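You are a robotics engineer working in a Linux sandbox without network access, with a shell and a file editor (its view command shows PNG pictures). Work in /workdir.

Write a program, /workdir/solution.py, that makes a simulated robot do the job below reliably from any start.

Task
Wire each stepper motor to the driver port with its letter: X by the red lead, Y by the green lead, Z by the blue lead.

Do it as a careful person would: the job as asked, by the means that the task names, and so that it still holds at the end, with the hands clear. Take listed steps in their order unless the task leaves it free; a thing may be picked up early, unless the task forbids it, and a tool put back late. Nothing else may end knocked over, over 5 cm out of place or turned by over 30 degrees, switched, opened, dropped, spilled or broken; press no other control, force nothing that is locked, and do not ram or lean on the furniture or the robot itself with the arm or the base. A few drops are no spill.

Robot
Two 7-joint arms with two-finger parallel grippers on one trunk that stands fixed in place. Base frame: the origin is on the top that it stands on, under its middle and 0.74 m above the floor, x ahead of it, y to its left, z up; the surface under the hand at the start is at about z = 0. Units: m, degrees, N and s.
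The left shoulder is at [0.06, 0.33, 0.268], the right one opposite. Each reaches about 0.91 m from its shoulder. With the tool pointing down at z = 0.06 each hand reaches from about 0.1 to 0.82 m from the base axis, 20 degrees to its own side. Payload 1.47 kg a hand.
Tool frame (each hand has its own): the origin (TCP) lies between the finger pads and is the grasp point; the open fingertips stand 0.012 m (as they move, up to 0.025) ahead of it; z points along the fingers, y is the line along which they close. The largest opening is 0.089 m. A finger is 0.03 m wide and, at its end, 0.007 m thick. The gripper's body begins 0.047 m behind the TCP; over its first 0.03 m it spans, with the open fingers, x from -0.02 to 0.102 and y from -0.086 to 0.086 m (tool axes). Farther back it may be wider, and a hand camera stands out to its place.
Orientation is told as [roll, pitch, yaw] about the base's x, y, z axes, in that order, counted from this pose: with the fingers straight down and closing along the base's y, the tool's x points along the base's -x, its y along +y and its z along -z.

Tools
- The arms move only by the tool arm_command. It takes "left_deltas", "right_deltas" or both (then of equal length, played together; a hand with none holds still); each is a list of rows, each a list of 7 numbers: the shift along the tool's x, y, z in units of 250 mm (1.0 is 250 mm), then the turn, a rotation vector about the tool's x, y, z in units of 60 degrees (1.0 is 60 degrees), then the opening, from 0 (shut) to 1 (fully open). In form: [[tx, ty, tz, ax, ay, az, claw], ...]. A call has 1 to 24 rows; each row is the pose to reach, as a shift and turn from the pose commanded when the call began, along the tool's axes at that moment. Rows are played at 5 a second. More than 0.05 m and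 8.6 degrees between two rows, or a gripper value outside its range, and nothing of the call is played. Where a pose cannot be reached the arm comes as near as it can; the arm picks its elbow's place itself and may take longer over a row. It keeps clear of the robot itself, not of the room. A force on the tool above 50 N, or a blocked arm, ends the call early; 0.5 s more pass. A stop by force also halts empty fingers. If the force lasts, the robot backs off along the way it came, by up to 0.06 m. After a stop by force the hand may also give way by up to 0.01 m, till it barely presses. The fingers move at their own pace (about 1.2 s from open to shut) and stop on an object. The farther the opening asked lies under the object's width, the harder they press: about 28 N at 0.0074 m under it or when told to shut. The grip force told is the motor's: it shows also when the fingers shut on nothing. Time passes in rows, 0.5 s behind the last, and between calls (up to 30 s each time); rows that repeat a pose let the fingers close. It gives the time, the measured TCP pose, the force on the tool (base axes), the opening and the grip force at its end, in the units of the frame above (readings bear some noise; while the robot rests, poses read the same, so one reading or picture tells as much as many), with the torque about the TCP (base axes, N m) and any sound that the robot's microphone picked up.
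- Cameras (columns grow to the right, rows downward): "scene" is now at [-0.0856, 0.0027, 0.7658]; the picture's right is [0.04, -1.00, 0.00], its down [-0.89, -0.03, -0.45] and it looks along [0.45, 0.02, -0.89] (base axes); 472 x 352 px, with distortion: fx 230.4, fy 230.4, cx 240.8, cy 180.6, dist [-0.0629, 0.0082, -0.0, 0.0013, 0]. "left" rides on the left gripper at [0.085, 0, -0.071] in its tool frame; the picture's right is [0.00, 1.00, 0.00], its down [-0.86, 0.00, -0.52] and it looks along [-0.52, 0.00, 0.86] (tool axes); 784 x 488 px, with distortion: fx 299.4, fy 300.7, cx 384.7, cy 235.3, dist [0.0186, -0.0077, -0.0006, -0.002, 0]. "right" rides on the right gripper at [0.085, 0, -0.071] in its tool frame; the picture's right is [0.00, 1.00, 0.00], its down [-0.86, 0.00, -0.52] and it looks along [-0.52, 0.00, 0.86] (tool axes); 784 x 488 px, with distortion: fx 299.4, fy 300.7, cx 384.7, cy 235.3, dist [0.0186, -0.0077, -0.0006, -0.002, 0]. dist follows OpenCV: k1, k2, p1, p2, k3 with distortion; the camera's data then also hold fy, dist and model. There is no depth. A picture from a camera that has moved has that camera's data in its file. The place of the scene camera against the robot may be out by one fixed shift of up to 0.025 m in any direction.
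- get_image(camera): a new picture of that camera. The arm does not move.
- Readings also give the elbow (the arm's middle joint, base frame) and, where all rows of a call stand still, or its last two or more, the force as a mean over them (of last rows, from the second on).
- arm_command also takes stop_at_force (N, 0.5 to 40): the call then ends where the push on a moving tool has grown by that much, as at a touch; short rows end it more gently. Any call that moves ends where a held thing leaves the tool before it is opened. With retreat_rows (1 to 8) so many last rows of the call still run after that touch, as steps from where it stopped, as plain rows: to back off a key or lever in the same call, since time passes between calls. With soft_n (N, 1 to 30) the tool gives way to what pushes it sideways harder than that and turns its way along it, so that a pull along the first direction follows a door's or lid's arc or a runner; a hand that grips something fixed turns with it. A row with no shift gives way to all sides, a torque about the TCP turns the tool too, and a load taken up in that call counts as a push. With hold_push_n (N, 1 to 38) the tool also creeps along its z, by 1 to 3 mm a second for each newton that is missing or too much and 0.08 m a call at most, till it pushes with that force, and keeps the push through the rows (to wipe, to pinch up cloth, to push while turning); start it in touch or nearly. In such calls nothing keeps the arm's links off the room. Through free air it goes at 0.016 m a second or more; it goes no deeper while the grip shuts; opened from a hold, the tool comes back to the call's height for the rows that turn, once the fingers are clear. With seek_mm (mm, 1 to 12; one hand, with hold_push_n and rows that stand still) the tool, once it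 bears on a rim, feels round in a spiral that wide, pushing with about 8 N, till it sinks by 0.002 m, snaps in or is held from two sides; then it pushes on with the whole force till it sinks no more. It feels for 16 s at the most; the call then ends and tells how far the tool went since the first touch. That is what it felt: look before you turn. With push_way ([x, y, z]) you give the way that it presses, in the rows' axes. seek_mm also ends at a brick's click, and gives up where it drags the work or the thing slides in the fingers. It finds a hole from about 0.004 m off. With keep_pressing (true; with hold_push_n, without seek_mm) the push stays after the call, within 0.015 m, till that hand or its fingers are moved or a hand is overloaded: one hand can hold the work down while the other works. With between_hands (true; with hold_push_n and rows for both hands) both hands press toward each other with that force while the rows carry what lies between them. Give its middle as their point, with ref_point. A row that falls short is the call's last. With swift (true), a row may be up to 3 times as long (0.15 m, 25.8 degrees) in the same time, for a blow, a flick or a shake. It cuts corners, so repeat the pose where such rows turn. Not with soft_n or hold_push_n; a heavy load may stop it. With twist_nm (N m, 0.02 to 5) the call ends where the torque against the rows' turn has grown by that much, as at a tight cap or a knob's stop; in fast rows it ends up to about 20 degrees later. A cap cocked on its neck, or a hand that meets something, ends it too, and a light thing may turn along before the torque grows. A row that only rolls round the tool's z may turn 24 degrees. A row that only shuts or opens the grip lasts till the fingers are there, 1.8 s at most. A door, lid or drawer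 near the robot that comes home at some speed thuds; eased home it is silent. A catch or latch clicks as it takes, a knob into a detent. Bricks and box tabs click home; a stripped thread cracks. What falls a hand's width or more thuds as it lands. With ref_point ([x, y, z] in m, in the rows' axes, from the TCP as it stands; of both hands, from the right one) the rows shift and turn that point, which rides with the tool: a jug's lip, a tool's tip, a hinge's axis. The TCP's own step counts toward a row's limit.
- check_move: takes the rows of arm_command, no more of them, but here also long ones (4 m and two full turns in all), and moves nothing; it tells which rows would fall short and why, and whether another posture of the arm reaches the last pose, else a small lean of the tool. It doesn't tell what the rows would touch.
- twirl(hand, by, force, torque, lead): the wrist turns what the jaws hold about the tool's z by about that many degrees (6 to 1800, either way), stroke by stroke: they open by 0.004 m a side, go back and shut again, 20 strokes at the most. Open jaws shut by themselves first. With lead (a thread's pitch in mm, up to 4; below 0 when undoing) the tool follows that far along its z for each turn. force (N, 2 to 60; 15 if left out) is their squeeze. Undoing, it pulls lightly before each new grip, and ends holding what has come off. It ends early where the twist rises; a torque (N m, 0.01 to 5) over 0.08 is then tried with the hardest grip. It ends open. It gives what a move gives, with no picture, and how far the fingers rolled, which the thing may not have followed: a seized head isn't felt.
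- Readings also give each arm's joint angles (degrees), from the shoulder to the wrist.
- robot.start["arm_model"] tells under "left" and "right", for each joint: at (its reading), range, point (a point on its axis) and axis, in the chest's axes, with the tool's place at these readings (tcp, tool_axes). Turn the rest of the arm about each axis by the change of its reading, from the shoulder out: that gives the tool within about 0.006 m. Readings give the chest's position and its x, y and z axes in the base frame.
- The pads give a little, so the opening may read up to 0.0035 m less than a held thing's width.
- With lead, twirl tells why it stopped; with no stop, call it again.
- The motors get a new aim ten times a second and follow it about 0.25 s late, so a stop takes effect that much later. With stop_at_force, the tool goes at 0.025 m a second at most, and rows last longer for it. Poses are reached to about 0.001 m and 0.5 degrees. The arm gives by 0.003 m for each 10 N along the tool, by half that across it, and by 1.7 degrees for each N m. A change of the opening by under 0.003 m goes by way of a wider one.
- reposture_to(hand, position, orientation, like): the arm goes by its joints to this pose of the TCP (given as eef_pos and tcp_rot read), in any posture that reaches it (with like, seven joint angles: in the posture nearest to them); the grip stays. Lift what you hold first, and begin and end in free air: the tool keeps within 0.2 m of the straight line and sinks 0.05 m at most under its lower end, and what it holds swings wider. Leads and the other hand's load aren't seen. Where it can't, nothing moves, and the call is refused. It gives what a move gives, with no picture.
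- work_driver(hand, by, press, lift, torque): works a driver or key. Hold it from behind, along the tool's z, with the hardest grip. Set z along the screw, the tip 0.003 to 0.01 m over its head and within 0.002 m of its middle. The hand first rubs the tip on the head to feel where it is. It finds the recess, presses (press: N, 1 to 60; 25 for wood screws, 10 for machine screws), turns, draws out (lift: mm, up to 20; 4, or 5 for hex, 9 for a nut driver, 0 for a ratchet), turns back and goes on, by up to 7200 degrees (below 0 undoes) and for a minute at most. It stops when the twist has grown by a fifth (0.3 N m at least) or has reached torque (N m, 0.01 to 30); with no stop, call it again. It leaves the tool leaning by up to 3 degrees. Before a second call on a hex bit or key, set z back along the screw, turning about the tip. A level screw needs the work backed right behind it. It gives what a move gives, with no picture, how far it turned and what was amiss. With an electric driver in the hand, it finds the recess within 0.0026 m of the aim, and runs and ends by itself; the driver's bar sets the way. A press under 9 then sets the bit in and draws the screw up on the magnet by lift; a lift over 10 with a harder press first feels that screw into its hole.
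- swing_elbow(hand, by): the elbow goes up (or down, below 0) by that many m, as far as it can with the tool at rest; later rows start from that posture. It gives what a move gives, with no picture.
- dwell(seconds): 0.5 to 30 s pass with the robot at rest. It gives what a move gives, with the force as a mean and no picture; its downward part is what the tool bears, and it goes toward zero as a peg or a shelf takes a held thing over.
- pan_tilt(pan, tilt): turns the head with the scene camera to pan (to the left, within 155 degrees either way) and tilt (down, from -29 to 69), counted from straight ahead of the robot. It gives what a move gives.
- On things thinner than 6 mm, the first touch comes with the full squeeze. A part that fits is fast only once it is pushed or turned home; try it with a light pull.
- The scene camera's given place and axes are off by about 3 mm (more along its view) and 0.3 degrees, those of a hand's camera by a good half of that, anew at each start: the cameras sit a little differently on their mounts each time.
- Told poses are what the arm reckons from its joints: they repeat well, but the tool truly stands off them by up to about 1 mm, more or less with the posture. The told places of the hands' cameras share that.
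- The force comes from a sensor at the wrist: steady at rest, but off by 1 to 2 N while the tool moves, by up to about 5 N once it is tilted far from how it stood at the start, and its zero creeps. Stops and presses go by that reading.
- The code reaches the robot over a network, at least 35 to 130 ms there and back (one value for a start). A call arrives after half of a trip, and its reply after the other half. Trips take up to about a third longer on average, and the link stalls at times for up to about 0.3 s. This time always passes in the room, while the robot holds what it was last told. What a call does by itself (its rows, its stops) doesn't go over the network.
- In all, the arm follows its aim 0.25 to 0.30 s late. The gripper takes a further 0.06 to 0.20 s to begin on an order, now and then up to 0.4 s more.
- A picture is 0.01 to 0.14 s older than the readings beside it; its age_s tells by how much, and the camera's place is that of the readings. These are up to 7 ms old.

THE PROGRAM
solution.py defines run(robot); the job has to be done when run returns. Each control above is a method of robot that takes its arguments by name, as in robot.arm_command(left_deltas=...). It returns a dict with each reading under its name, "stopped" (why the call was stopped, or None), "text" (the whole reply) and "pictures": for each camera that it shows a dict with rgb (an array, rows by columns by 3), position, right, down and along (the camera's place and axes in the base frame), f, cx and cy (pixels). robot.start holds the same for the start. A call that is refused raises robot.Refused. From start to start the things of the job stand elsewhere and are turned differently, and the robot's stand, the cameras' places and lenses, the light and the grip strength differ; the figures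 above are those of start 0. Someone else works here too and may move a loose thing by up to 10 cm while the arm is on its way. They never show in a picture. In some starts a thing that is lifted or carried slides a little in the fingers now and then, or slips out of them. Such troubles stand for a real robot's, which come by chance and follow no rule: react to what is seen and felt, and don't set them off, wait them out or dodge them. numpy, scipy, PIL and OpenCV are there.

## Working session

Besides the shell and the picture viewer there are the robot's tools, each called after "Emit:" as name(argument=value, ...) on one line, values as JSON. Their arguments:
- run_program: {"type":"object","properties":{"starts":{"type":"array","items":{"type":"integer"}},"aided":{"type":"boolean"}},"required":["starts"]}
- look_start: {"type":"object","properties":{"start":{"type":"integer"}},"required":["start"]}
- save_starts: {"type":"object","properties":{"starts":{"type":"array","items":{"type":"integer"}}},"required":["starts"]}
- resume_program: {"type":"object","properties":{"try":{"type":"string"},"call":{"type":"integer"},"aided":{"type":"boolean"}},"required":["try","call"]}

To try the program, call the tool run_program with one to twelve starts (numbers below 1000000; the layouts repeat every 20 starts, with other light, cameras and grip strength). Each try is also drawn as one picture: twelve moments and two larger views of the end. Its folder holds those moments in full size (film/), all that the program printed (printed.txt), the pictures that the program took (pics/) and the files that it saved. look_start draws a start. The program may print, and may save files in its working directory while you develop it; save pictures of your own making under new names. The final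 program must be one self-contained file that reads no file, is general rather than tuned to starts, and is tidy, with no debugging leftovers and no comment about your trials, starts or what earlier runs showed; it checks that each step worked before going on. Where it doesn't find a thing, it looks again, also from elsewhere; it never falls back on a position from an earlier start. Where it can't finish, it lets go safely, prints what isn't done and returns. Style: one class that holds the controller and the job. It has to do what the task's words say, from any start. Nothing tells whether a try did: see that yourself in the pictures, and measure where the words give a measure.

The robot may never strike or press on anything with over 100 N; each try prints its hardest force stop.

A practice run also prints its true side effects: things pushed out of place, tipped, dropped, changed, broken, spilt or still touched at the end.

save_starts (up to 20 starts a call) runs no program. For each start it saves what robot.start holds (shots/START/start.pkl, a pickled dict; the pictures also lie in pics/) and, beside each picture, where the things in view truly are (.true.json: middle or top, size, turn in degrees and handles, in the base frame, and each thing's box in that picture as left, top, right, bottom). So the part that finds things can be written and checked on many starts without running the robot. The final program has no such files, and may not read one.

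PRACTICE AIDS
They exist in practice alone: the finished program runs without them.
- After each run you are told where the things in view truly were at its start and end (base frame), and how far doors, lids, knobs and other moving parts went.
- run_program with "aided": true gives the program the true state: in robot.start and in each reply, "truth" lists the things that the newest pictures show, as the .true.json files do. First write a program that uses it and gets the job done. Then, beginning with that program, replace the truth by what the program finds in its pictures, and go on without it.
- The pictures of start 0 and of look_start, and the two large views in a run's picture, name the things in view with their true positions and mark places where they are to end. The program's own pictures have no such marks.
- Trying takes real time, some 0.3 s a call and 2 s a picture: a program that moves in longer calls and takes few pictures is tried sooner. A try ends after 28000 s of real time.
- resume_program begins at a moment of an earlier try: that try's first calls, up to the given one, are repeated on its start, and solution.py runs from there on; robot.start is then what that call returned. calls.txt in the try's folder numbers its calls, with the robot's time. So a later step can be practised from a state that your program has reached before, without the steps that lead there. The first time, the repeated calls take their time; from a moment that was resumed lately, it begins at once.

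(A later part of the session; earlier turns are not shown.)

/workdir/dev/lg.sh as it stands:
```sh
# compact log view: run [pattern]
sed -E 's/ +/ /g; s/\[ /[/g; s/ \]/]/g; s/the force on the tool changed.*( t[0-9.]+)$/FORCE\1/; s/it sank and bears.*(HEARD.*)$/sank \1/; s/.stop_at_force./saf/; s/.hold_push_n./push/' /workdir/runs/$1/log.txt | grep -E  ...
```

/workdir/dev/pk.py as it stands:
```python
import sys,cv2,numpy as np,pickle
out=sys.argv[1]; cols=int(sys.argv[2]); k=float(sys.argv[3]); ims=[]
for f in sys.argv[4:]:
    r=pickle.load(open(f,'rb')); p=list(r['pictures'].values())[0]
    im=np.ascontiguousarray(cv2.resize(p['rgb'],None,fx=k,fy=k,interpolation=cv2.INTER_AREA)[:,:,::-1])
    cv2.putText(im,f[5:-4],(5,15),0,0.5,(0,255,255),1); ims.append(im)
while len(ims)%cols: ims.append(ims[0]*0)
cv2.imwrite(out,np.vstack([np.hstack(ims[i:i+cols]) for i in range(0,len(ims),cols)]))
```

View /workdir/view/a.png

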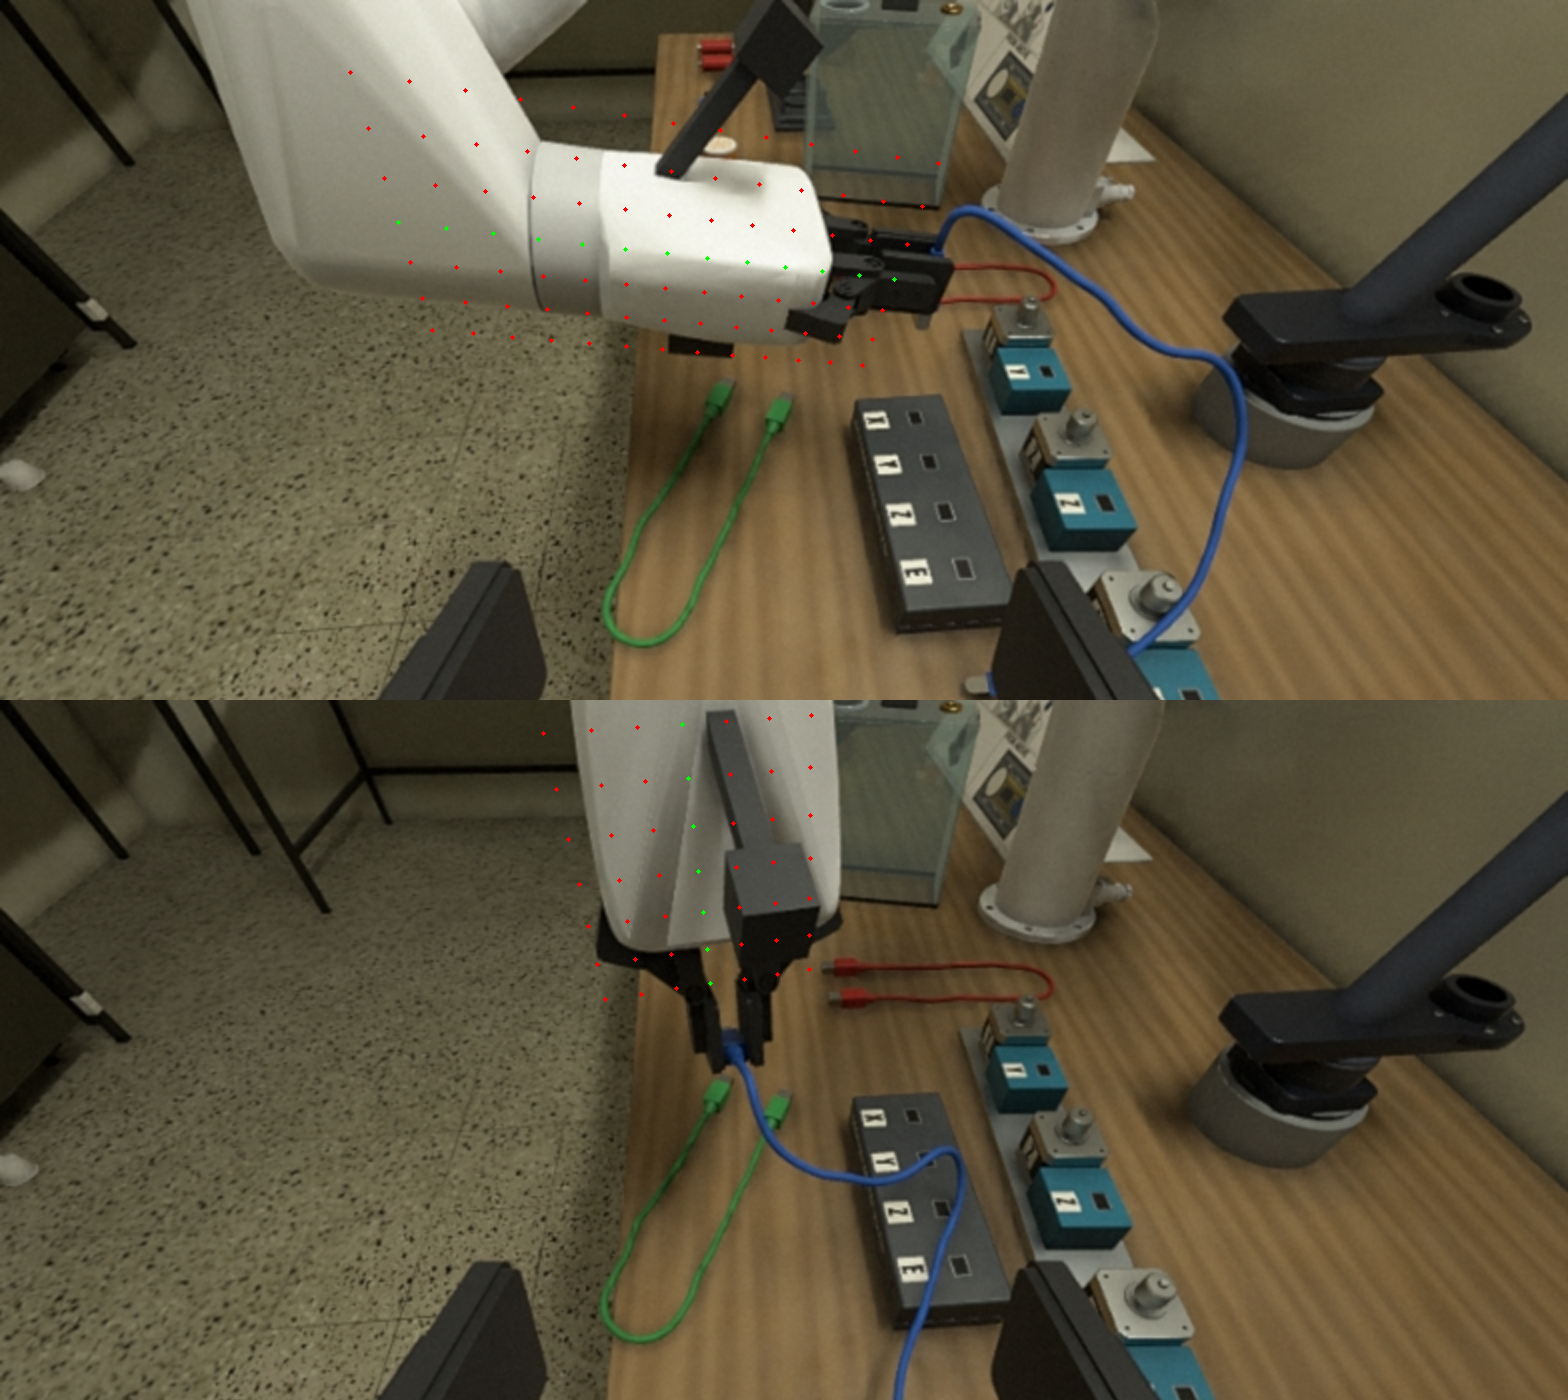

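```bash
cd /workdir; for s in 101 105 109; do echo == $s; sh dev/lg.sh 015_start$s . 215 | grep -v -E 'survey|find_row' | head -70; done
```

```text
== 101
 find_plugs [369. 324.8 1.9] a[90.6 -41.8 -6.4] w[-42.3 -90. -10.9] m0.056 | [393.8 371.4 0.9] a[90.6 -42. -5.4] w[42.3 89.3 15.2] m0.057
11 pick>travel r [377.5 -450.7 380.2] [0 10 -50] F[0.1 0. -0.1] g88.8 j[60 -45 -52 107 -25 106 -117] t9.5
12 pick>travel reposture_to l [373.9 380.6 303.4] [0 -10 -25] F[-0.3 0.1 -0.1] g88.8 j[-68 -52 36 137 37 85 109] t15.6
14 pick l [361.4 288.3 149.3] [0 -10 -25] F[-0.2 0.1 0.3] g32.4 j[-54 -62 57 159 59 70 116] t17.6
15 pick PIC 3 left
17 pick l [417. 405. 149.9] [0 -10 -25] F[-0.1 -0.5 0.1] g32.4 j[-81 -42 63 148 53 59 100] t19.4
18 pick PIC 4 left
20 pick l [365.2 383.8 72.] [0 -10 -25] F[0. -0.1 -0.2] g32.4 j[-74 -40 70 161 67 48 94] t20.9
21 pick PIC 5 left
 find_plugs [393.8 367.6 5.7] a[88.5 -46.6 -0.5] w[46.6 88.5 -1.4] m0.014
23 pick l [374.5 378.4 44.4] [0 -10 -28] F[0.1 -0.2 0.1] g32.4 j[-79 -26 77 160 65 34 92] t23.2
25 pick l [373.3 377.9 28.2] [0 -10 -28] F[0.2 -0.3 0.2] g32.4 j[-77 -11 75 162 54 19 99] {saf: 6} t25.2
26 pick>close_on>set_fingers l [373.2 377.8 28.1] [0 -10 -28] F[-0.1 -0.1 0.] g14.8 j[-77 -11 75 162 54 19 99] t26.8
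28 pick l [371.8 381.1 323.3] [0 -10 -25] F[-0.1 -0.1 -0.3] g14.8 j[-63 -49 32 135 33 85 113] t29.9
29 pick>travel reposture_to REFUSED it found no way there; nothing moved
!!!! Setback: it found no way there; nothing moved.
32 catch>travel r [449.5 -221. 310.4] [0 65 -45] F[-0.1 0. 0.2] g31.6 j[116 -51 -98 94 9 103 -107] t33.2
33 catch CHECK left hand would fall short: row 10, 11, 12, 13, 14, 15, 16, 17 (row 10: the arm would meet the robot's body; short by 0.003 m and 1.0 degrees; another posture of the arm reaches the last pose)
!!!! Setback: a pose is out of reach.
36 catch>travel r [449.5 -219.3 309.1] [0 65 -45] F[0.2 0. 0.] g31.6 j[116 -51 -98 95 9 102 -107] t35.1
37 catch CHECK left hand would fall short: row 10, 11, 12, 13, 14, 15, 16, 17 (row 10: the arm would meet the robot's body; short by 0.003 m and 1.0 degrees; another posture of the arm reaches the last pose)
!!!! Setback: a pose is out of reach.
40 catch>travel r [450.8 -219.7 310.] [0 65 -45] F[0.2 -0.1 0.2] g31.6 j[116 -51 -98 94 9 103 -107] t36.2
41 catch CHECK left hand would fall short: row 10, 11, 12, 13, 14, 15, 16, 17 (row 10: the arm would meet the robot's body; short by 0.003 m and 1.0 degrees; another posture of the arm reaches the last pose)
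!!!! Setback: a pose is out of reach.
44 catch>travel r [449.9 -220.1 309.8] [1 65 -44] F[0.2 0.1 0.4] g31.6 j[116 -51 -98 94 9 103 -107] t37.2
45 catch CHECK left hand would fall short: row 10, 11, 12, 13, 14, 15, 16, 17 (row 10: the arm would meet the robot's body; short by 0.003 m and 1.0 degrees; another posture of the arm reaches the last pose)
!!!! Setback: a pose is out of reach.
cpu 4.541799253
== 105
 find_plugs [398.8 220.6 6.8] a[83.5 55. 2.1] w[9.2 -17.7 98.] m0.026 | [370.9 264.7 5.7] a[82.8 56. -2.3] w[-0.5 4.7 99.9] m0.043
11 pick>travel l [379.9 549.7 379.3] [0 10 50] F[0.5 -0.3 -0.1] g88.9 j[15 -11 -44 99 -4 98 -158] t9.4
14 pick>travel r [378.3 208.6 307.5] [0 -10 34] F[0.2 0.2 -0.3] g31.6 j[78 24 -23 76 5 72 -157] t12.4
16 pick r [453.4 149.9 154.4] [0 -10 34] F[0.1 0.2 0.] g31.6 j[72 28 -25 97 11 47 -169] t14.6
17 pick PIC 3 right
19 pick r [382.8 257.2 155.3] [0 -10 33] F[-0.2 0.3 0.] g31.6 j[79 38 -23 80 11 55 -157] t16.5
20 pick PIC 4 right
22 pick r [373.1 203.2 77.7] [0 -10 33] F[0.2 0.2 0.] g31.6 j[79 34 -21 100 11 38 -159] t18.3
23 pick PIC 5 right
 find_plugs [399.2 220.6 6.3] a[84.3 53.7 0.6] w[-53.7 84.3 2.4] m0.022
25 pick r [380.9 209.1 43.4] [0 -10 32] F[-0.4 0. -0.2] g31.6 j[79 40 -21 98 13 36 -159] t20.9
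27 pick r [379.9 208.8 27.7] [0 -10 32] F[0. -0.2 0.3] g31.6 j[77 41 -19 98 14 34 -160] {saf: 6} t22.5
28 pick>close_on>set_fingers r [380. 208.7 27.8] [0 -10 32] F[0. 0. 0.3] g14.8 j[77 41 -19 98 14 34 -160] t24.2
30 pick r [379.5 208.3 327.8] [0 -10 33] F[-0.1 0.1 -0.3] g14.8 j[78 24 -23 72 5 75 -157] t27.6
33 pick>travel r [410.1 -149.5 450.3] [0 10 -50] F[0. 0.8 -0.6] g15.2 j[70 -13 -40 90 1 101 -99] t30.8
34 catch>travel reposture_to l [450.2 320.1 310.2] [0 65 45] F[-0.1 0.5 0.1] g88.9 j[-58 37 56 85 17 119 -126] t33.8
36 catch r [430.6 -29.5 500.6] [1 80 -84] F[0.5 -0.1 -0.1] g15.2 j[72 -27 -47 120 64 62 -97] t36.6
38 catch r [370. 139.4 499.9] [1 80 -84] F[0.3 0.1 0.1] g15.2 j[82 -15 -34 116 80 43 -99] t39.4
39 catch dwell t42.0
41 catch l [406.4 362.2 239.9] [0 65 45] F[-0.2 0.2 0.2] g32.0 j[-66 35 54 98 11 113 -138] t43.6
42 catch PIC 6 left
 true [([0.424, 0.174, 0.211], -155.0, 26)]
44 catch l [493.3 277.5 240.1] [0 65 45] F[-0.3 0.3 0.6] g32.0 j[-48 46 53 82 13 110 -125] t45.6
45 catch PIC 7 left
 true [([0.424, 0.174, 0.211], -155.0, 26)]
 find_plugs [424.9 174.1 205.1] a[37.2 16.6 -91.3] w[82.5 39.1 40.8] m0.022
47 catch l [450. 319.8 240.1] [0 65 45] F[0. 0.4 0.1] g32.0 j[-57 40 54 91 12 111 -131] t47.6
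49 catch>present r [305.2 172.3 460.] [-2 80 -72] F[0.3 0.3 -0.3] g15.2 j[84 -9 -36 117 83 58 -106] t49.8
50 catch dwell t52.4
52 catch l [431.6 177.7 249.] [46 55 -9] F[0.1 0.1 0.2] g32.0 j[0 54 64 72 -47 147 -153] t55.8
53 catch PIC 8 left
 true [([0.343, 0.215, 0.159], -149.0, 28)]
55 catch l [340. 99.8 195.3] [46 55 -9] F[0.2 0.1 0.2] g32.0 j[5 60 68 81 -34 139 -130] t57.8
56 catch PIC 9 left
 true [([0.312, 0.194, 0.142], -178.0, 30)]
58 catch l [373. 163. 208.9] [46 55 -9] F[-0.3 0.2 0.1] g32.0 j[-5 56 70 87 -39 141 -137] t59.3
59 catch PIC 10 left
 true [([0.323, 0.203, 0.163], -143.0, 21)]
 find_plugs 
 find_plugs 
 find_plugs 
 find_plugs 
!!!! Setback: the blue plug is not where it was expected.
62 catch>travel l [451.2 319. 310.1] [1 65 45] F[0.3 0.2 -0.2] g32.0 j[-63 44 68 85 11 117 -119] t63.1
64 catch r [429.2 -30.4 499.3] [1 80 -84] F[0.1 0.2 -0.8] g14.8 j[70 -27 -46 121 64 62 -97] t65.9
66 catch r [370.3 140.5 500.7] [0 80 -85] F[0. 0.4 -0.3] g14.8 j[79 -14 -32 116 81 44 -99] t68.7
67 catch dwell t71.4
69 catch l [407.1 362.4 240.2] [-1 65 44] F[0.2 0.6 0.] g32.0 j[-73 44 67 98 5 112 -129] t73.0
70 catch PIC 11 left
 true [([0.417, 0.171, 0.205], -157.0, 25)]
72 catch l [493.5 277.9 239.6] [0 65 46] F[0.2 0.3 -0.2] g32.0 j[-53 53 63 82 7 108 -119] t74.9
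73 catch PIC 12 left
 true [([0.417, 0.171, 0.205], -157.0, 25)]
 find_plugs [418. 171.1 199.] a[38. 14.6 -91.3] w[85. 33.5 40.7] m0.026
75 catch l [449. 319.5 240.] [0 65 46] F[0. 0.3 -0.5] g32.0 j[-64 48 66 92 6 109 -123] t77.0
77 catch>present r [311.4 177.8 466.8] [0 80 -70] F[0.4 0.2 -0.3] g14.8 j[81 -7 -33 115 84 59 -105] t79.1
78 catch dwell t81.8
80 catch l [428.4 171.3 248.2] [46 56 -14] F[0.2 0.1 -0.2] g32.0 j[0 56 69 74 -50 149 -152] t85.4
81 catch PIC 13 left
 true [([0.34, 0.21, 0.157], -156.0, 28)]
83 catch l [333.7 100.7 195.3] [46 56 -12] F[0.3 0.1 -0.3] g32.0 j[4 62 71 83 -36 141 -129] t87.3
84 catch PIC 14 left
 true [([0.309, 0.194, 0.147], 171.0, 30)]
86 catch l [368.1 161.8 208.8] [46 56 -12] F[0.3 0.2 0.] g32.0 j[-6 59 74 88 -41 142 -136] t88.9
87 catch PIC 15 left
 true [([0.317, 0.203, 0.162], -141.0, 22)]
 find_plugs 
 find_plugs 
 find_plugs 
 find_plugs 
== 109
 find_plugs [443.1 325.8 -2.] a[91.4 40.5 -0.6] w[-40.4 91.3 5.2] m0.040 | [463.2 276.4 -0.3] a[91.5 40.2 2.6] w[-40.1 91.6 -3.7] m0.056
9 pick>travel r [379.3 -449.5 380.] [0 10 -50] F[-0.1 0.1 -0.5] g88.7 j[31 -26 -41 108 -10 99 -136] t11.4
10 pick>travel reposture_to l [442.6 267.4 300.9] [0 -10 24] F[0.1 0.2 -0.3] g88.7 j[-91 51 128 127 -47 87 -106] t12.9
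12 pick l [504.6 196.3 148.2] [0 -10 24] F[0.3 0.1 -0.1] g31.6 j[-64 42 93 127 -58 63 -96] t14.8
13 pick PIC 3 left
15 pick l [453.5 315.7 147.] [0 -10 24] F[0. 0. -0.4] g31.6 j[-96 51 107 142 -62 65 -107] t16.5
16 pick PIC 4 left
18 pick l [434.9 264.9 69.6] [0 -10 24] F[0. 0.4 -0.2] g31.6 j[-83 45 93 147 -72 54 -92] t17.9
19 pick PIC 5 left
 find_plugs [462.6 275.5 6.4] a[92. 39.1 1.] w[-39.1 92. 3.] m0.028
21 pick l [442.1 266.5 44.2] [0 -10 23] F[0. 0.1 -0.1] g31.6 j[-77 45 85 146 -77 51 -91] t20.1
23 pick l [442.3 265.8 28.6] [0 -10 23] F[0.2 0. -0.1] g31.6 j[-75 46 81 145 -80 49 -89] {saf: 6} t21.8
24 pick>close_on>set_fingers l [442.3 265.9 28.6] [0 -10 23] F[0.2 0. 0.1] g15.3 j[-75 46 81 145 -80 49 -89] t23.3
26 pick l [441.5 267.3 320.8] [0 -10 24] F[0.3 -0.2 -0.6] g15.3 j[-93 48 130 124 -44 88 -108] t26.3
29 pick>travel l [411.3 249.8 450.3] [0 10 50] F[0.4 0.5 -0.7] g15.3 j[-88 34 127 93 -18 108 -92] t28.1
30 catch>travel reposture_to r [450.4 -218.7 309.7] [0 65 -45] F[-0.9 -0.1 -3.9] g88.7 j[-51 31 57 93 25 109 -123] t31.0
32 catch l [429.8 130.8 500.6] [0 80 85] F[0.5 0.5 -0.9] g15.3 j[-93 59 122 124 27 54 -76] t33.7
34 catch l [369.3 -39.7 499.9] [0 80 86] F[0.1 0.1 -0.8] g15.3 j[-76 49 129 131 39 27 -78] t36.3
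35 catch dwell t38.8
37 catch r [491.9 -179. 241.] [1 65 -44] F[-1.2 -0.1 -4.3] g32.3 j[-40 43 53 88 20 100 -122] t41.0
38 catch PIC 6 right
 true [([0.325, -0.106, 0.186], 119.0, 8)]
40 catch r [408.3 -262.4 240.3] [-1 65 -46] F[-1.1 -0.2 -4.] g32.3 j[-58 28 55 106 20 104 -135] t43.3
41 catch PIC 7 right
 true [([0.325, -0.106, 0.186], 119.0, 8)]
 find_plugs [323.6 -105.4 178.9] a[-6.3 15.1 -98.7] w[-47.4 86.5 16.2] m0.056
43 catch r [449.7 -220.4 240.2] [0 65 -45] F[-1.1 -0.2 -4.2] g32.3 j[-49 35 54 98 21 102 -128] t47.0
45 catch>present l [422.9 -86.2 486.5] [0 80 54] F[0.7 -0.1 -1.2] g15.3 j[-35 50 93 91 28 67 -83] t48.7
46 catch dwell t51.2
48 catch r [434.9 -67.8 236.6] [20 62 17] F[-2.9 0.3 -3.9] g32.3 j[-9 59 57 63 2 122 -133] t53.2
49 catch PIC 8 right
 true [([0.348, -0.123, 0.171], 90.0, 8)]
51 catch r [434.2 -195.4 216.1] [21 62 18] F[-3. 0.7 -4.1] g32.3 j[-27 54 57 76 -3 123 -145] t55.7
52 catch PIC 9 right
 true [([0.348, -0.123, 0.171], 90.0, 8)]
54 catch r [407.3 -128.8 213.7] [21 62 17] F[-2.6 -0.2 -3.9] g32.3 j[-23 52 59 82 0 116 -140] t57.0
55 catch PIC 10 right
 true [([0.348, -0.123, 0.171], 90.0, 8)]
 find_plugs [346.9 -123.3 164.3] a[0.5 12.2 -99.3] w[-3.8 99.2 12.2] m0.060
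57 catch r [387.9 -127. 203.9] [16 64 16] F[-2.9 0.1 -3.9] g32.3 j[-22 52 59 85 0 116 -139] t60.4
59 catch r [360.2 -126.1 191.9] [16 64 16] F[-3. 0.4 -3.6] g32.3 j[-26 49 60 94 0 111 -140] t61.9
60 catch>close_on>set_fingers r [360.3 -126.1 191.8] [16 64 16] F[-3.1 0. -3.8] g15.3 j[-26 49 60 94 0 111 -140] t63.4
62 catch r [400. -39.5 190.] [0 70 -45] F[-1.4 -0.1 -3.9] g15.3 j[-37 40 60 112 29 77 -124] | l [399.7 139.9 189.4] [1 70 45] F[0.2 0.2 -0.5] g15.0 j[-61 60 77 115 5 81 -110] t67.0
64 insert>approach r [367.9 -79.8 150.3] [0 65 -40] F[-1.1 0.2 -4.4] g15.3 j[-40 37 59 119 23 77 -129] | l [367.4 111.5 150.6] [0 65 25] F[0.3 -0.2 -0.6] g15.3 j[-46 62 73 109 -4 89 -115] t68.3
66 insert l [337.6 107.8 145.2] [1 68 22] F[-2. -0.7 -0.9] g0.0 j[-45 63 73 112 -4 89 -115] stopped in row 3 (left hand): the held thing left the tool; the commanded pose is now the t69.5
!!!! Setback: a plug slipped out of the fingers.
69 catch>travel l [449.4 321. 310.6] [-1 65 45] F[0. -0.1 -0.4] g32.0 j[-69 54 80 87 4 114 -110] t72.2
71 catch r [429.9 -30.6 500.9] [0 80 -85] F[0.5 -0.8 -3.7] g15.3 j[-105 28 131 120 63 60 -96] t76.0
73 catch r [370. 141.2 498.5] [0 80 -85] F[0.6 -1.1 -3.7] g15.3 j[-95 15 143 116 80 42 -99] t78.6
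74 catch dwell t81.2
76 catch l [407.3 362.1 239.7] [0 65 45] F[0.2 0.7 0.1] g32.0 j[-78 56 78 98 -2 111 -119] t82.6
77 catch PIC 11 left
 true [([0.416, 0.127, 0.213], -29.0, 51)]
79 catch l [493.8 278.1 239.6] [1 65 46] F[0.5 0.2 -0.3] g32.0 j[-56 61 73 82 0 109 -111] t84.1
80 catch PIC 12 left
 true [([0.416, 0.127, 0.213], -29.0, 51)]
 find_plugs [414.3 123. 211.5] a[-51.2 -64.9 -56.2] w[-83.2 53.9 13.4] m0.074
82 catch l [449. 319.3 240.6] [-1 65 44] F[0.2 -0.2 -0.1] g32.0 j[-68 58 76 92 0 108 -115] t89.4
84 catch>present r [306.1 237.7 451.7] [0 80 -85] F[0.9 -0.8 -3.8] g15.3 j[-84 5 145 114 99 33 -111] t92.0
85 catch dwell t94.5
86 catch CHECK left hand would fall short: row 17, 18, 19, 20, 21 (row 17: the arm would meet the robot's body; short by 0.009 m and 10.0 degrees; no clear posture reaches the last pose from here; it does with the t
!!!! Setback: a pose is out of reach.
89 catch>travel l [449.4 319.9 310.2] [0 64 45] F[0.2 0.2 -0.4] g32.0 j[-68 54 80 86 4 115 -110] t95.8
91 catch r [428.7 -30.5 501.9] [0 80 -86] F[0.8 -0.8 -3.8] g15.3 j[-106 28 132 120 62 60 -95] t98.8
93 catch r [370.6 141. 499.2] [2 80 -83] F[0.7 -1.2 -4.] g15.0 j[-93 16 141 116 80 42 -99] t101.4
94 catch dwell t104.0
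96 catch l [407.6 361.7 239.8] [0 65 45] F[-0.2 -0.1 -0.3] g32.0 j[-78 56 78 98 -2 111 -118] t105.4
97 catch PIC 13 left
 true [([0.413, 0.128, 0.21], -30.0, 51)]
99 catch l [492.4 278.2 240.] [0 65 45] F[0.3 0.2 -0.4] g32.0 j[-57 61 73 83 0 108 -111] t107.1
```

```bash
cd /workdir; python3 dev/pk.py view/a.png 3 0.66 runs/015_start105/00[6789]* runs/015_start105/010* runs/015_start109/006* runs/015_start109/01[123]*
```

```text
(no output)
```

View /workdir/view/a.png

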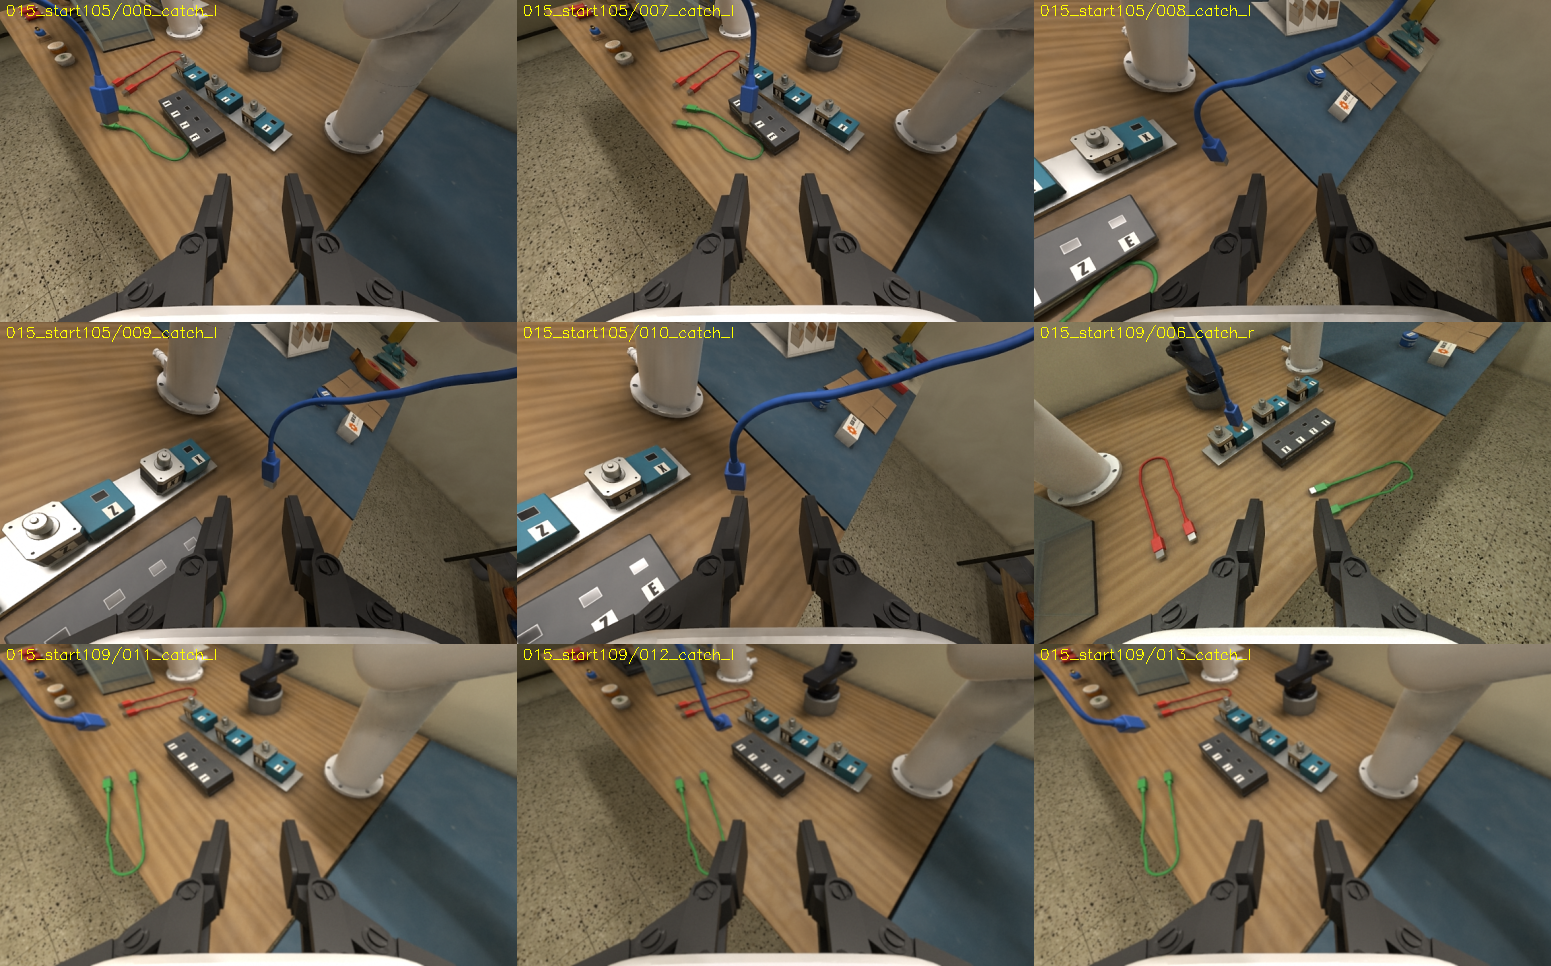

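View /workdir/runs/015_start109/film.png

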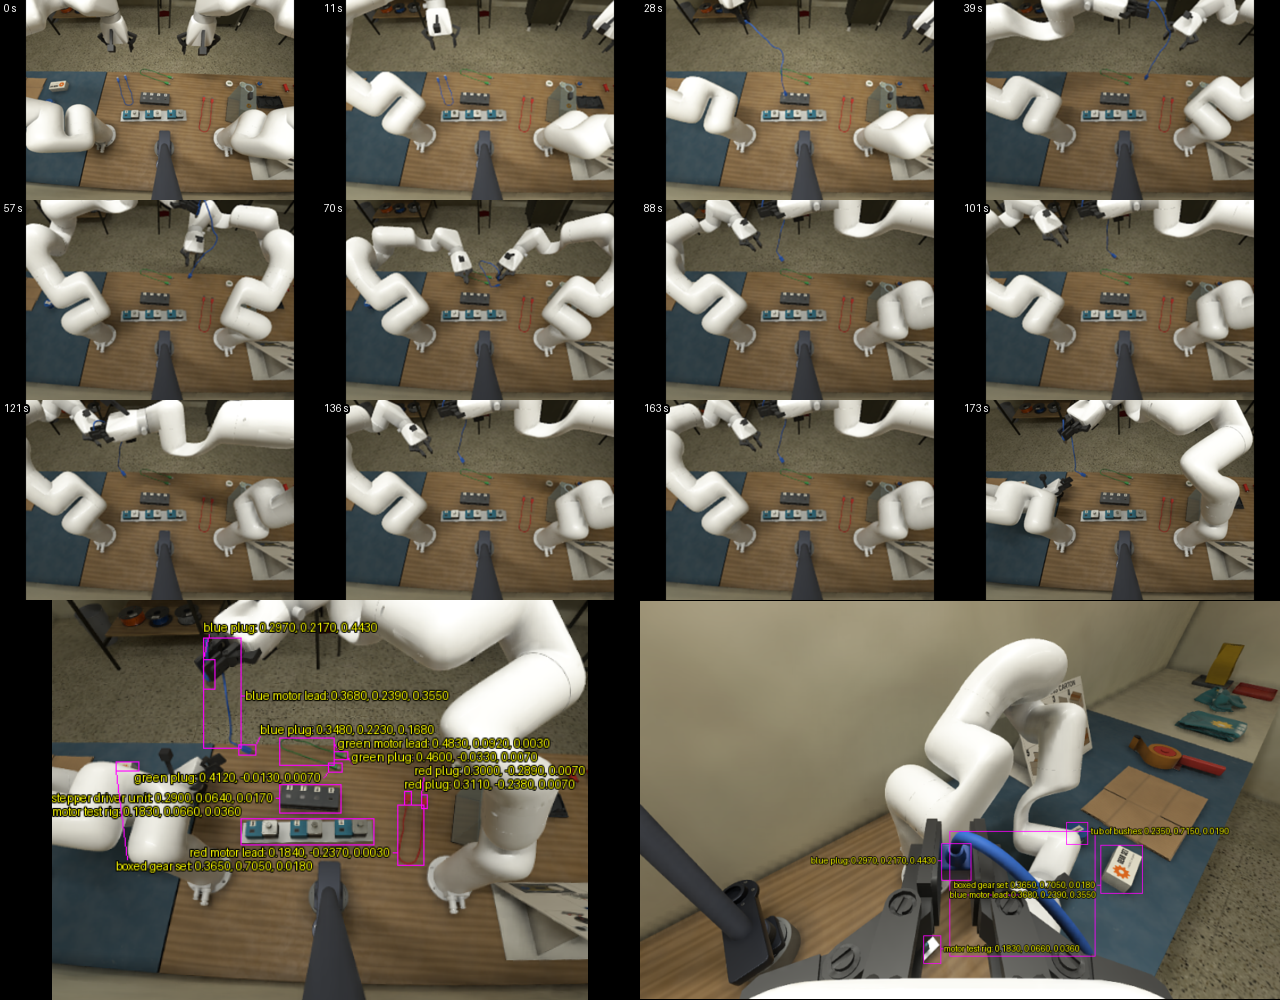

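```bash
cd /workdir; for s in 102 103 111; do echo == $s; sh dev/lg.sh 015_start$s . 200 | grep -v -E 'survey|find_row|pick' | awk '/insert>approach/{n++} n<1' | head -64; done
```

```text
== 102
 find_plugs [409. 236.3 4.4] a[88.2 -47. 2.8] w[44.7 85.5 26.4] m0.033 | [442.6 301.8 2.4] a[95. -31.2 -3.2] w[-31.3 -94.1 -13.] m0.036
 find_plugs [408.7 235.1 6.3] a[88.1 -47.3 -3.1] w[47.3 88.1 1.2] m0.018
36 catch>travel r [449.8 -220. 309.5] [0 65 -45] F[0.5 -0.1 1.2] g31.8 j[23 25 -39 89 47 129 -147] t30.8
38 catch l [429.9 130. 499.5] [-1 80 84] F[0.6 -0.5 0.5] g15.0 j[71 -40 -54 122 49 67 -91] t33.4
40 catch l [370.1 -40.7 499.9] [-1 80 84] F[0.2 -0.3 1.] g15.0 j[80 -33 -38 127 65 43 -94] t36.1
41 catch dwell t38.6
43 catch r [492.4 -178.2 239.8] [0 65 -45] F[0.3 -0.1 1.] g31.8 j[23 37 -36 83 54 124 -148] t40.1
44 catch PIC 6 right
 true [([0.327, -0.11, 0.185], 123.0, 8)]
46 catch r [407.4 -262.1 239.8] [0 65 -45] F[0.5 -0.4 1.] g31.8 j[24 24 -43 103 39 121 -160] t41.6
47 catch PIC 7 right
 true [([0.327, -0.11, 0.185], 123.0, 8)]
 find_plugs [326. -109.4 179.9] a[-6.1 13.2 -98.9] w[-57.4 80.6 14.3] m0.048
49 catch r [450.5 -219.6 239.9] [0 65 -45] F[0.3 -0.1 1.2] g31.8 j[24 30 -38 94 46 122 -154] t44.0
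51 catch>present l [430.2 -102.4 484.9] [0 80 40] F[-0.7 -1.2 1.] g15.0 j[50 42 -54 60 110 133 -97] t47.0
52 catch dwell t49.5
54 catch r [443.7 -79.2 237.4] [18 62 6] F[0.3 0. 1.3] g31.8 j[31 45 -26 66 44 131 -162] t51.2
55 catch PIC 8 right
 true [([0.364, -0.088, 0.163], 70.0, 10)]
57 catch r [419.9 -206.6 217.9] [18 62 6] F[0.3 -0.2 1.3] g31.8 j[19 34 -18 85 25 125 -175] t52.9
58 catch PIC 9 right
 true [([0.36, -0.102, 0.171], 75.0, 12)]
60 catch r [405.9 -136.9 214.9] [18 62 7] F[0.4 -0.3 1.2] g31.8 j[23 33 -14 86 30 121 -168] t54.2
61 catch PIC 10 right
 true [([0.355, -0.11, 0.169], 76.0, 10)]
 find_plugs 
 find_plugs 
 find_plugs 
 find_plugs [356. -89.8 152.1] a[21. 13.3 -96.9] w[34.3 91.8 20.1] m0.091
63 catch r [384.4 -110.3 197.2] [20 55 -4] F[0.4 -0.1 1.5] g31.8 j[27 20 -16 106 37 103 -164] t58.4
65 catch r [362.2 -98.5 179.9] [20 54 -4] F[0.3 -0.2 0.9] g31.8 j[28 18 -15 112 37 98 -164] t59.6
66 catch>close_on>set_fingers r [362.2 -98.7 179.7] [20 54 -4] F[0.3 -0.3 1.2] g0.0 j[28 18 -15 112 37 98 -164] t61.2
67 catch>close_on>open_and_back_off>set_fingers r [362.2 -98.7 179.6] [20 54 -4] F[0.4 -0.3 1.2] g31.8 j[28 18 -15 112 37 98 -164] t62.8
69 catch>close_on>open_and_back_off r [400.4 -118.7 206.8] [20 54 -4] F[0.4 -0.3 1.] g31.8 j[25 21 -16 102 36 106 -164] t64.3
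!!!! Setback: the fingers missed the plug.
70 catch>travel reposture_to r [449.9 -219.8 309.8] [0 65 -45] F[0.4 -0.3 1.] g31.8 j[-51 31 57 93 25 109 -123] t66.7
72 catch l [368.7 -39.5 499.4] [-1 80 84] F[0.1 -0.6 1.2] g14.7 j[79 -33 -38 128 65 44 -94] t68.6
73 catch dwell t71.2
75 catch r [492.3 -177.6 239.8] [0 65 -45] F[0.5 -0.1 0.8] g31.8 j[-39 43 52 88 20 100 -121] t72.7
76 catch PIC 11 right
 true [([0.332, -0.119, 0.18], 128.0, 6)]
78 catch r [406.6 -262. 239.9] [0 65 -45] F[0.5 -0.2 0.6] g31.8 j[-59 27 55 107 21 104 -135] t74.2
79 catch PIC 12 right
 true [([0.332, -0.119, 0.18], 128.0, 6)]
 find_plugs [331.7 -118.6 174.1] a[-3.6 8.1 -99.6] w[-62.6 77.5 8.5] m0.040
81 catch r [450.9 -220.2 239.6] [0 65 -45] F[0.6 0.1 0.8] g31.8 j[-49 35 54 98 20 101 -128] t76.9
83 catch>present l [421.7 -70.4 491.4] [0 80 55] F[-0.5 -0.9 1.3] g14.7 j[71 25 -68 87 97 120 -104] t78.7
84 catch dwell t81.3
86 catch r [424.6 -49.1 231.7] [10 64 18] F[0.1 0.1 0.7] g31.8 j[2 65 56 48 -4 133 -132] t83.3
87 catch PIC 13 right
 true [([0.342, -0.115, 0.172], 98.0, 7)]
89 catch r [443.6 -175.2 223.2] [12 63 19] F[0.3 0. 1.2] g31.8 j[-14 58 57 63 -10 133 -144] t85.1
90 catch PIC 14 right
 true [([0.342, -0.115, 0.172], 98.0, 7)]
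92 catch r [407.9 -115.4 214.4] [11 63 19] F[0.5 -0.3 1.3] g31.8 j[-13 56 58 72 -5 125 -139] t86.4
93 catch PIC 15 right
 true [([0.342, -0.115, 0.172], 98.0, 7)]
 find_plugs [341.7 -114. 166.4] a[-0.6 14.9 -98.9] w[-6.6 98.7 14.9] m0.039
95 catch r [382.3 -116.7 205.9] [19 64 20] F[0.3 -0.3 1.3] g31.8 j[-21 52 60 85 0 116 -139] t90.8
97 catch r [355.6 -117.5 193.5] [20 63 22] F[0.3 -0.2 1.3] g31.8 j[-25 50 62 94 0 111 -141] t92.1
98 catch>close_on>set_fingers r [355.6 -117.4 193.4] [20 63 22] F[0.5 -0.1 1.2] g15.0 j[-25 50 62 94 0 111 -141] t93.7
100 catch r [400.3 -40.2 189.8] [0 70 -45] F[0.6 -0.2 1.2] g15.0 j[-38 41 61 112 28 77 -123] | l [399.1 138.2 189.6] [0 70 45] F[-0.4 -0.8 1.2] g14.7 j[54 43 -65 108 63 128 -164] t98.2
== 103
 find_plugs [458.6 310.6 6.1] a[90.4 -42.2 -7.2] w[42.6 90.3 5.8] m0.032 | [434.1 264.9 6.] a[90.3 -42.2 -8.] w[42.4 90.6 0.2] m0.039
 find_plugs [434.6 264. 6.1] a[88.3 -47. -1.9] w[47. 88.2 1.9] m0.017
36 catch>travel r [450.4 -220.3 311.8] [0 65 -45] F[0. 0.3 -0.4] g32.0 j[18 24 -32 89 46 127 -145] t29.6
38 catch l [430. 129.7 500.1] [2 80 86] F[-0.4 0.2 -0.1] g15.2 j[73 -41 -55 122 48 66 -90] t32.3
40 catch l [370.1 -40.1 499.8] [-1 80 84] F[0.1 0.3 -0.4] g15.2 j[82 -34 -39 127 64 42 -93] t34.7
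41 catch dwell t37.2
43 catch r [492.6 -177.9 239.6] [0 65 -45] F[0.6 -0.4 0.] g32.0 j[19 35 -30 84 52 122 -146] t38.8
44 catch PIC 6 right
 true [([0.332, -0.107, 0.181], 125.0, 9)]
46 catch r [406.9 -262.3 240.8] [0 65 -45] F[-0.3 0.2 -0.7] g32.0 j[19 22 -36 104 38 119 -158] t40.3
47 catch PIC 7 right
 true [([0.33, -0.111, 0.181], 126.0, 8)]
 find_plugs [327.9 -104.2 173.5] a[-6.7 14.6 -98.7] w[-62.1 76.8 15.6] m0.049
49 catch r [450.2 -219.7 239.] [-1 65 -45] F[0.2 -0.2 -0.1] g32.0 j[19 28 -32 94 44 120 -152] t42.4
51 catch>present l [425.4 -104.7 490.8] [-1 80 39] F[0. -0.3 -0.1] g14.8 j[170 -45 -113 63 38 94 -88] t44.4
52 catch dwell t47.0
54 catch r [439.3 -74.9 239.2] [19 61 11] F[-0.2 -0.1 -0.4] g32.0 j[28 44 -17 65 39 130 -162] t48.7
55 catch PIC 8 right
 true [([0.341, -0.117, 0.157], 81.0, 5)]
57 catch r [425.1 -202.1 218.4] [19 61 11] F[0.3 0.4 -0.4] g32.0 j[15 34 -11 82 22 125 -175] t50.4
58 catch PIC 9 right
 true [([0.342, -0.123, 0.168], 83.0, 9)]
60 catch r [405.9 -135. 214.7] [19 61 11] F[0.2 0.2 -0.1] g32.0 j[20 33 -8 85 27 121 -168] t51.7
61 catch PIC 10 right
 true [([0.342, -0.124, 0.168], 83.0, 9)]
 find_plugs [338.1 -118.5 153.3] a[10.4 10.1 -98.9] w[8.1 99.1 10.9] m0.113
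63 catch r [373.7 -125.8 196.3] [12 59 6] F[0.3 0.4 -0.3] g32.0 j[23 27 -8 96 25 113 -166] t54.9
65 catch r [348.3 -121.7 182.7] [12 59 5] F[-0.2 0.5 -0.3] g32.0 j[24 24 -7 103 25 108 -166] t56.1
66 catch>close_on>set_fingers r [349.2 -122.6 182.4] [12 59 6] F[-0.1 0.5 -0.1] g14.8 j[24 24 -7 103 25 108 -167] t57.7
68 catch r [400.4 -40.1 190.1] [1 70 -44] F[0.5 0. -0.8] g14.8 j[23 24 -11 109 56 99 -144] | l [398.2 139.9 189.8] [0 70 46] F[-0.1 -0.1 -0.4] g14.8 j[131 -36 -122 115 26 87 -130] t61.5
== 111
 find_plugs [379.2 204.5 4.5] a[98. 19.8 -0.7] w[5.1 -21.8 97.5] m0.024 | [370. 256.8 2.2] a[97.2 22.7 -6.7] w[5.6 5.4 99.7] m0.037
 find_plugs [380.1 204.2 6.6] a[98.4 17.9 1.4] w[-17.9 98.3 5.] m0.025
34 catch>travel l [448.4 321.1 310.2] [0 65 45] F[-0.8 -0.1 -0.3] g31.9 j[-68 56 81 86 3 115 -109] t37.4
36 catch r [430.5 -29.7 499.] [-1 80 -86] F[0.1 -4.5 -1.2] g15.2 j[58 -21 -38 120 70 68 -99] t40.2
38 catch r [369.5 140.3 500.9] [1 80 -84] F[0.6 -4.8 -1.1] g15.2 j[66 -13 -21 116 84 47 -100] t43.0
39 catch dwell t45.6
41 catch l [407.8 361.4 239.5] [0 65 45] F[-0.9 0.1 -0.4] g31.9 j[-78 57 79 98 -2 111 -117] t47.2
42 catch PIC 6 left
 true [([0.422, 0.179, 0.208], -143.0, 17)]
44 catch l [493.1 278.3 240.2] [0 65 45] F[-0.5 -0.2 -0.2] g31.9 j[-57 62 74 83 -1 108 -111] t48.9
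45 catch PIC 7 left
 true [([0.421, 0.18, 0.207], -143.0, 17)]
 find_plugs [424.7 180.8 204.8] a[22.8 17.2 -95.8] w[77.1 56.9 28.6] m0.024
47 catch l [450.3 319.1 239.4] [0 65 45] F[-0.7 0.2 -0.3] g31.9 j[-68 59 76 92 -1 109 -114] t51.8
49 catch>present r [340.3 151.7 460.8] [1 80 -39] F[-1.1 -3.2 -0.3] g15.2 j[57 22 -32 83 85 112 -107] t54.0
50 catch dwell t56.6
52 catch l [442.1 252.4 242.4] [36 61 24] F[-0.5 0.5 -1.] g31.9 j[-22 64 71 63 -24 146 -124] t58.8
53 catch PIC 8 left
 true [([0.348, 0.215, 0.166], -99.0, 17)]
55 catch l [423.4 127.6 204.4] [35 60 23] F[-0.7 0.3 -1.] g31.9 j[-8 69 69 59 -19 138 -114] t60.7
56 catch PIC 9 left
 true [([0.347, 0.21, 0.159], -99.0, 19)]
58 catch l [405.4 198.2 211.8] [36 61 23] F[-0.5 0.6 -0.7] g31.9 j[-23 64 72 75 -19 136 -117] t62.2
59 catch PIC 10 left
 true [([0.346, 0.212, 0.166], -99.0, 17)]
 find_plugs [340.6 217.2 150.9] a[7.5 33. -94.1] w[19.9 92. 33.8] m0.055
61 catch l [378.1 195.3 188.3] [40 58 24] F[-0.6 0.2 -1.4] g31.9 j[-25 63 72 85 -21 131 -115] t65.7
63 catch l [352.2 205. 177.1] [40 59 24] F[-0.7 0.3 -1.] g31.9 j[-30 62 73 94 -21 127 -115] t67.3
64 catch>close_on>set_fingers l [352.1 205.5 176.9] [40 59 24] F[-0.3 0.5 -1.1] g14.7 j[-30 62 73 94 -21 127 -115] t69.0
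66 catch r [399.1 -40.6 189.4] [-1 70 -46] F[-0.5 -3.1 -0.1] g14.7 j[47 30 -40 108 64 110 -148] | l [400.2 139.5 190.5] [0 70 45] F[-0.8 0.2 -0.3] g14.7 j[-62 65 80 115 0 81 -106] t72.6
```

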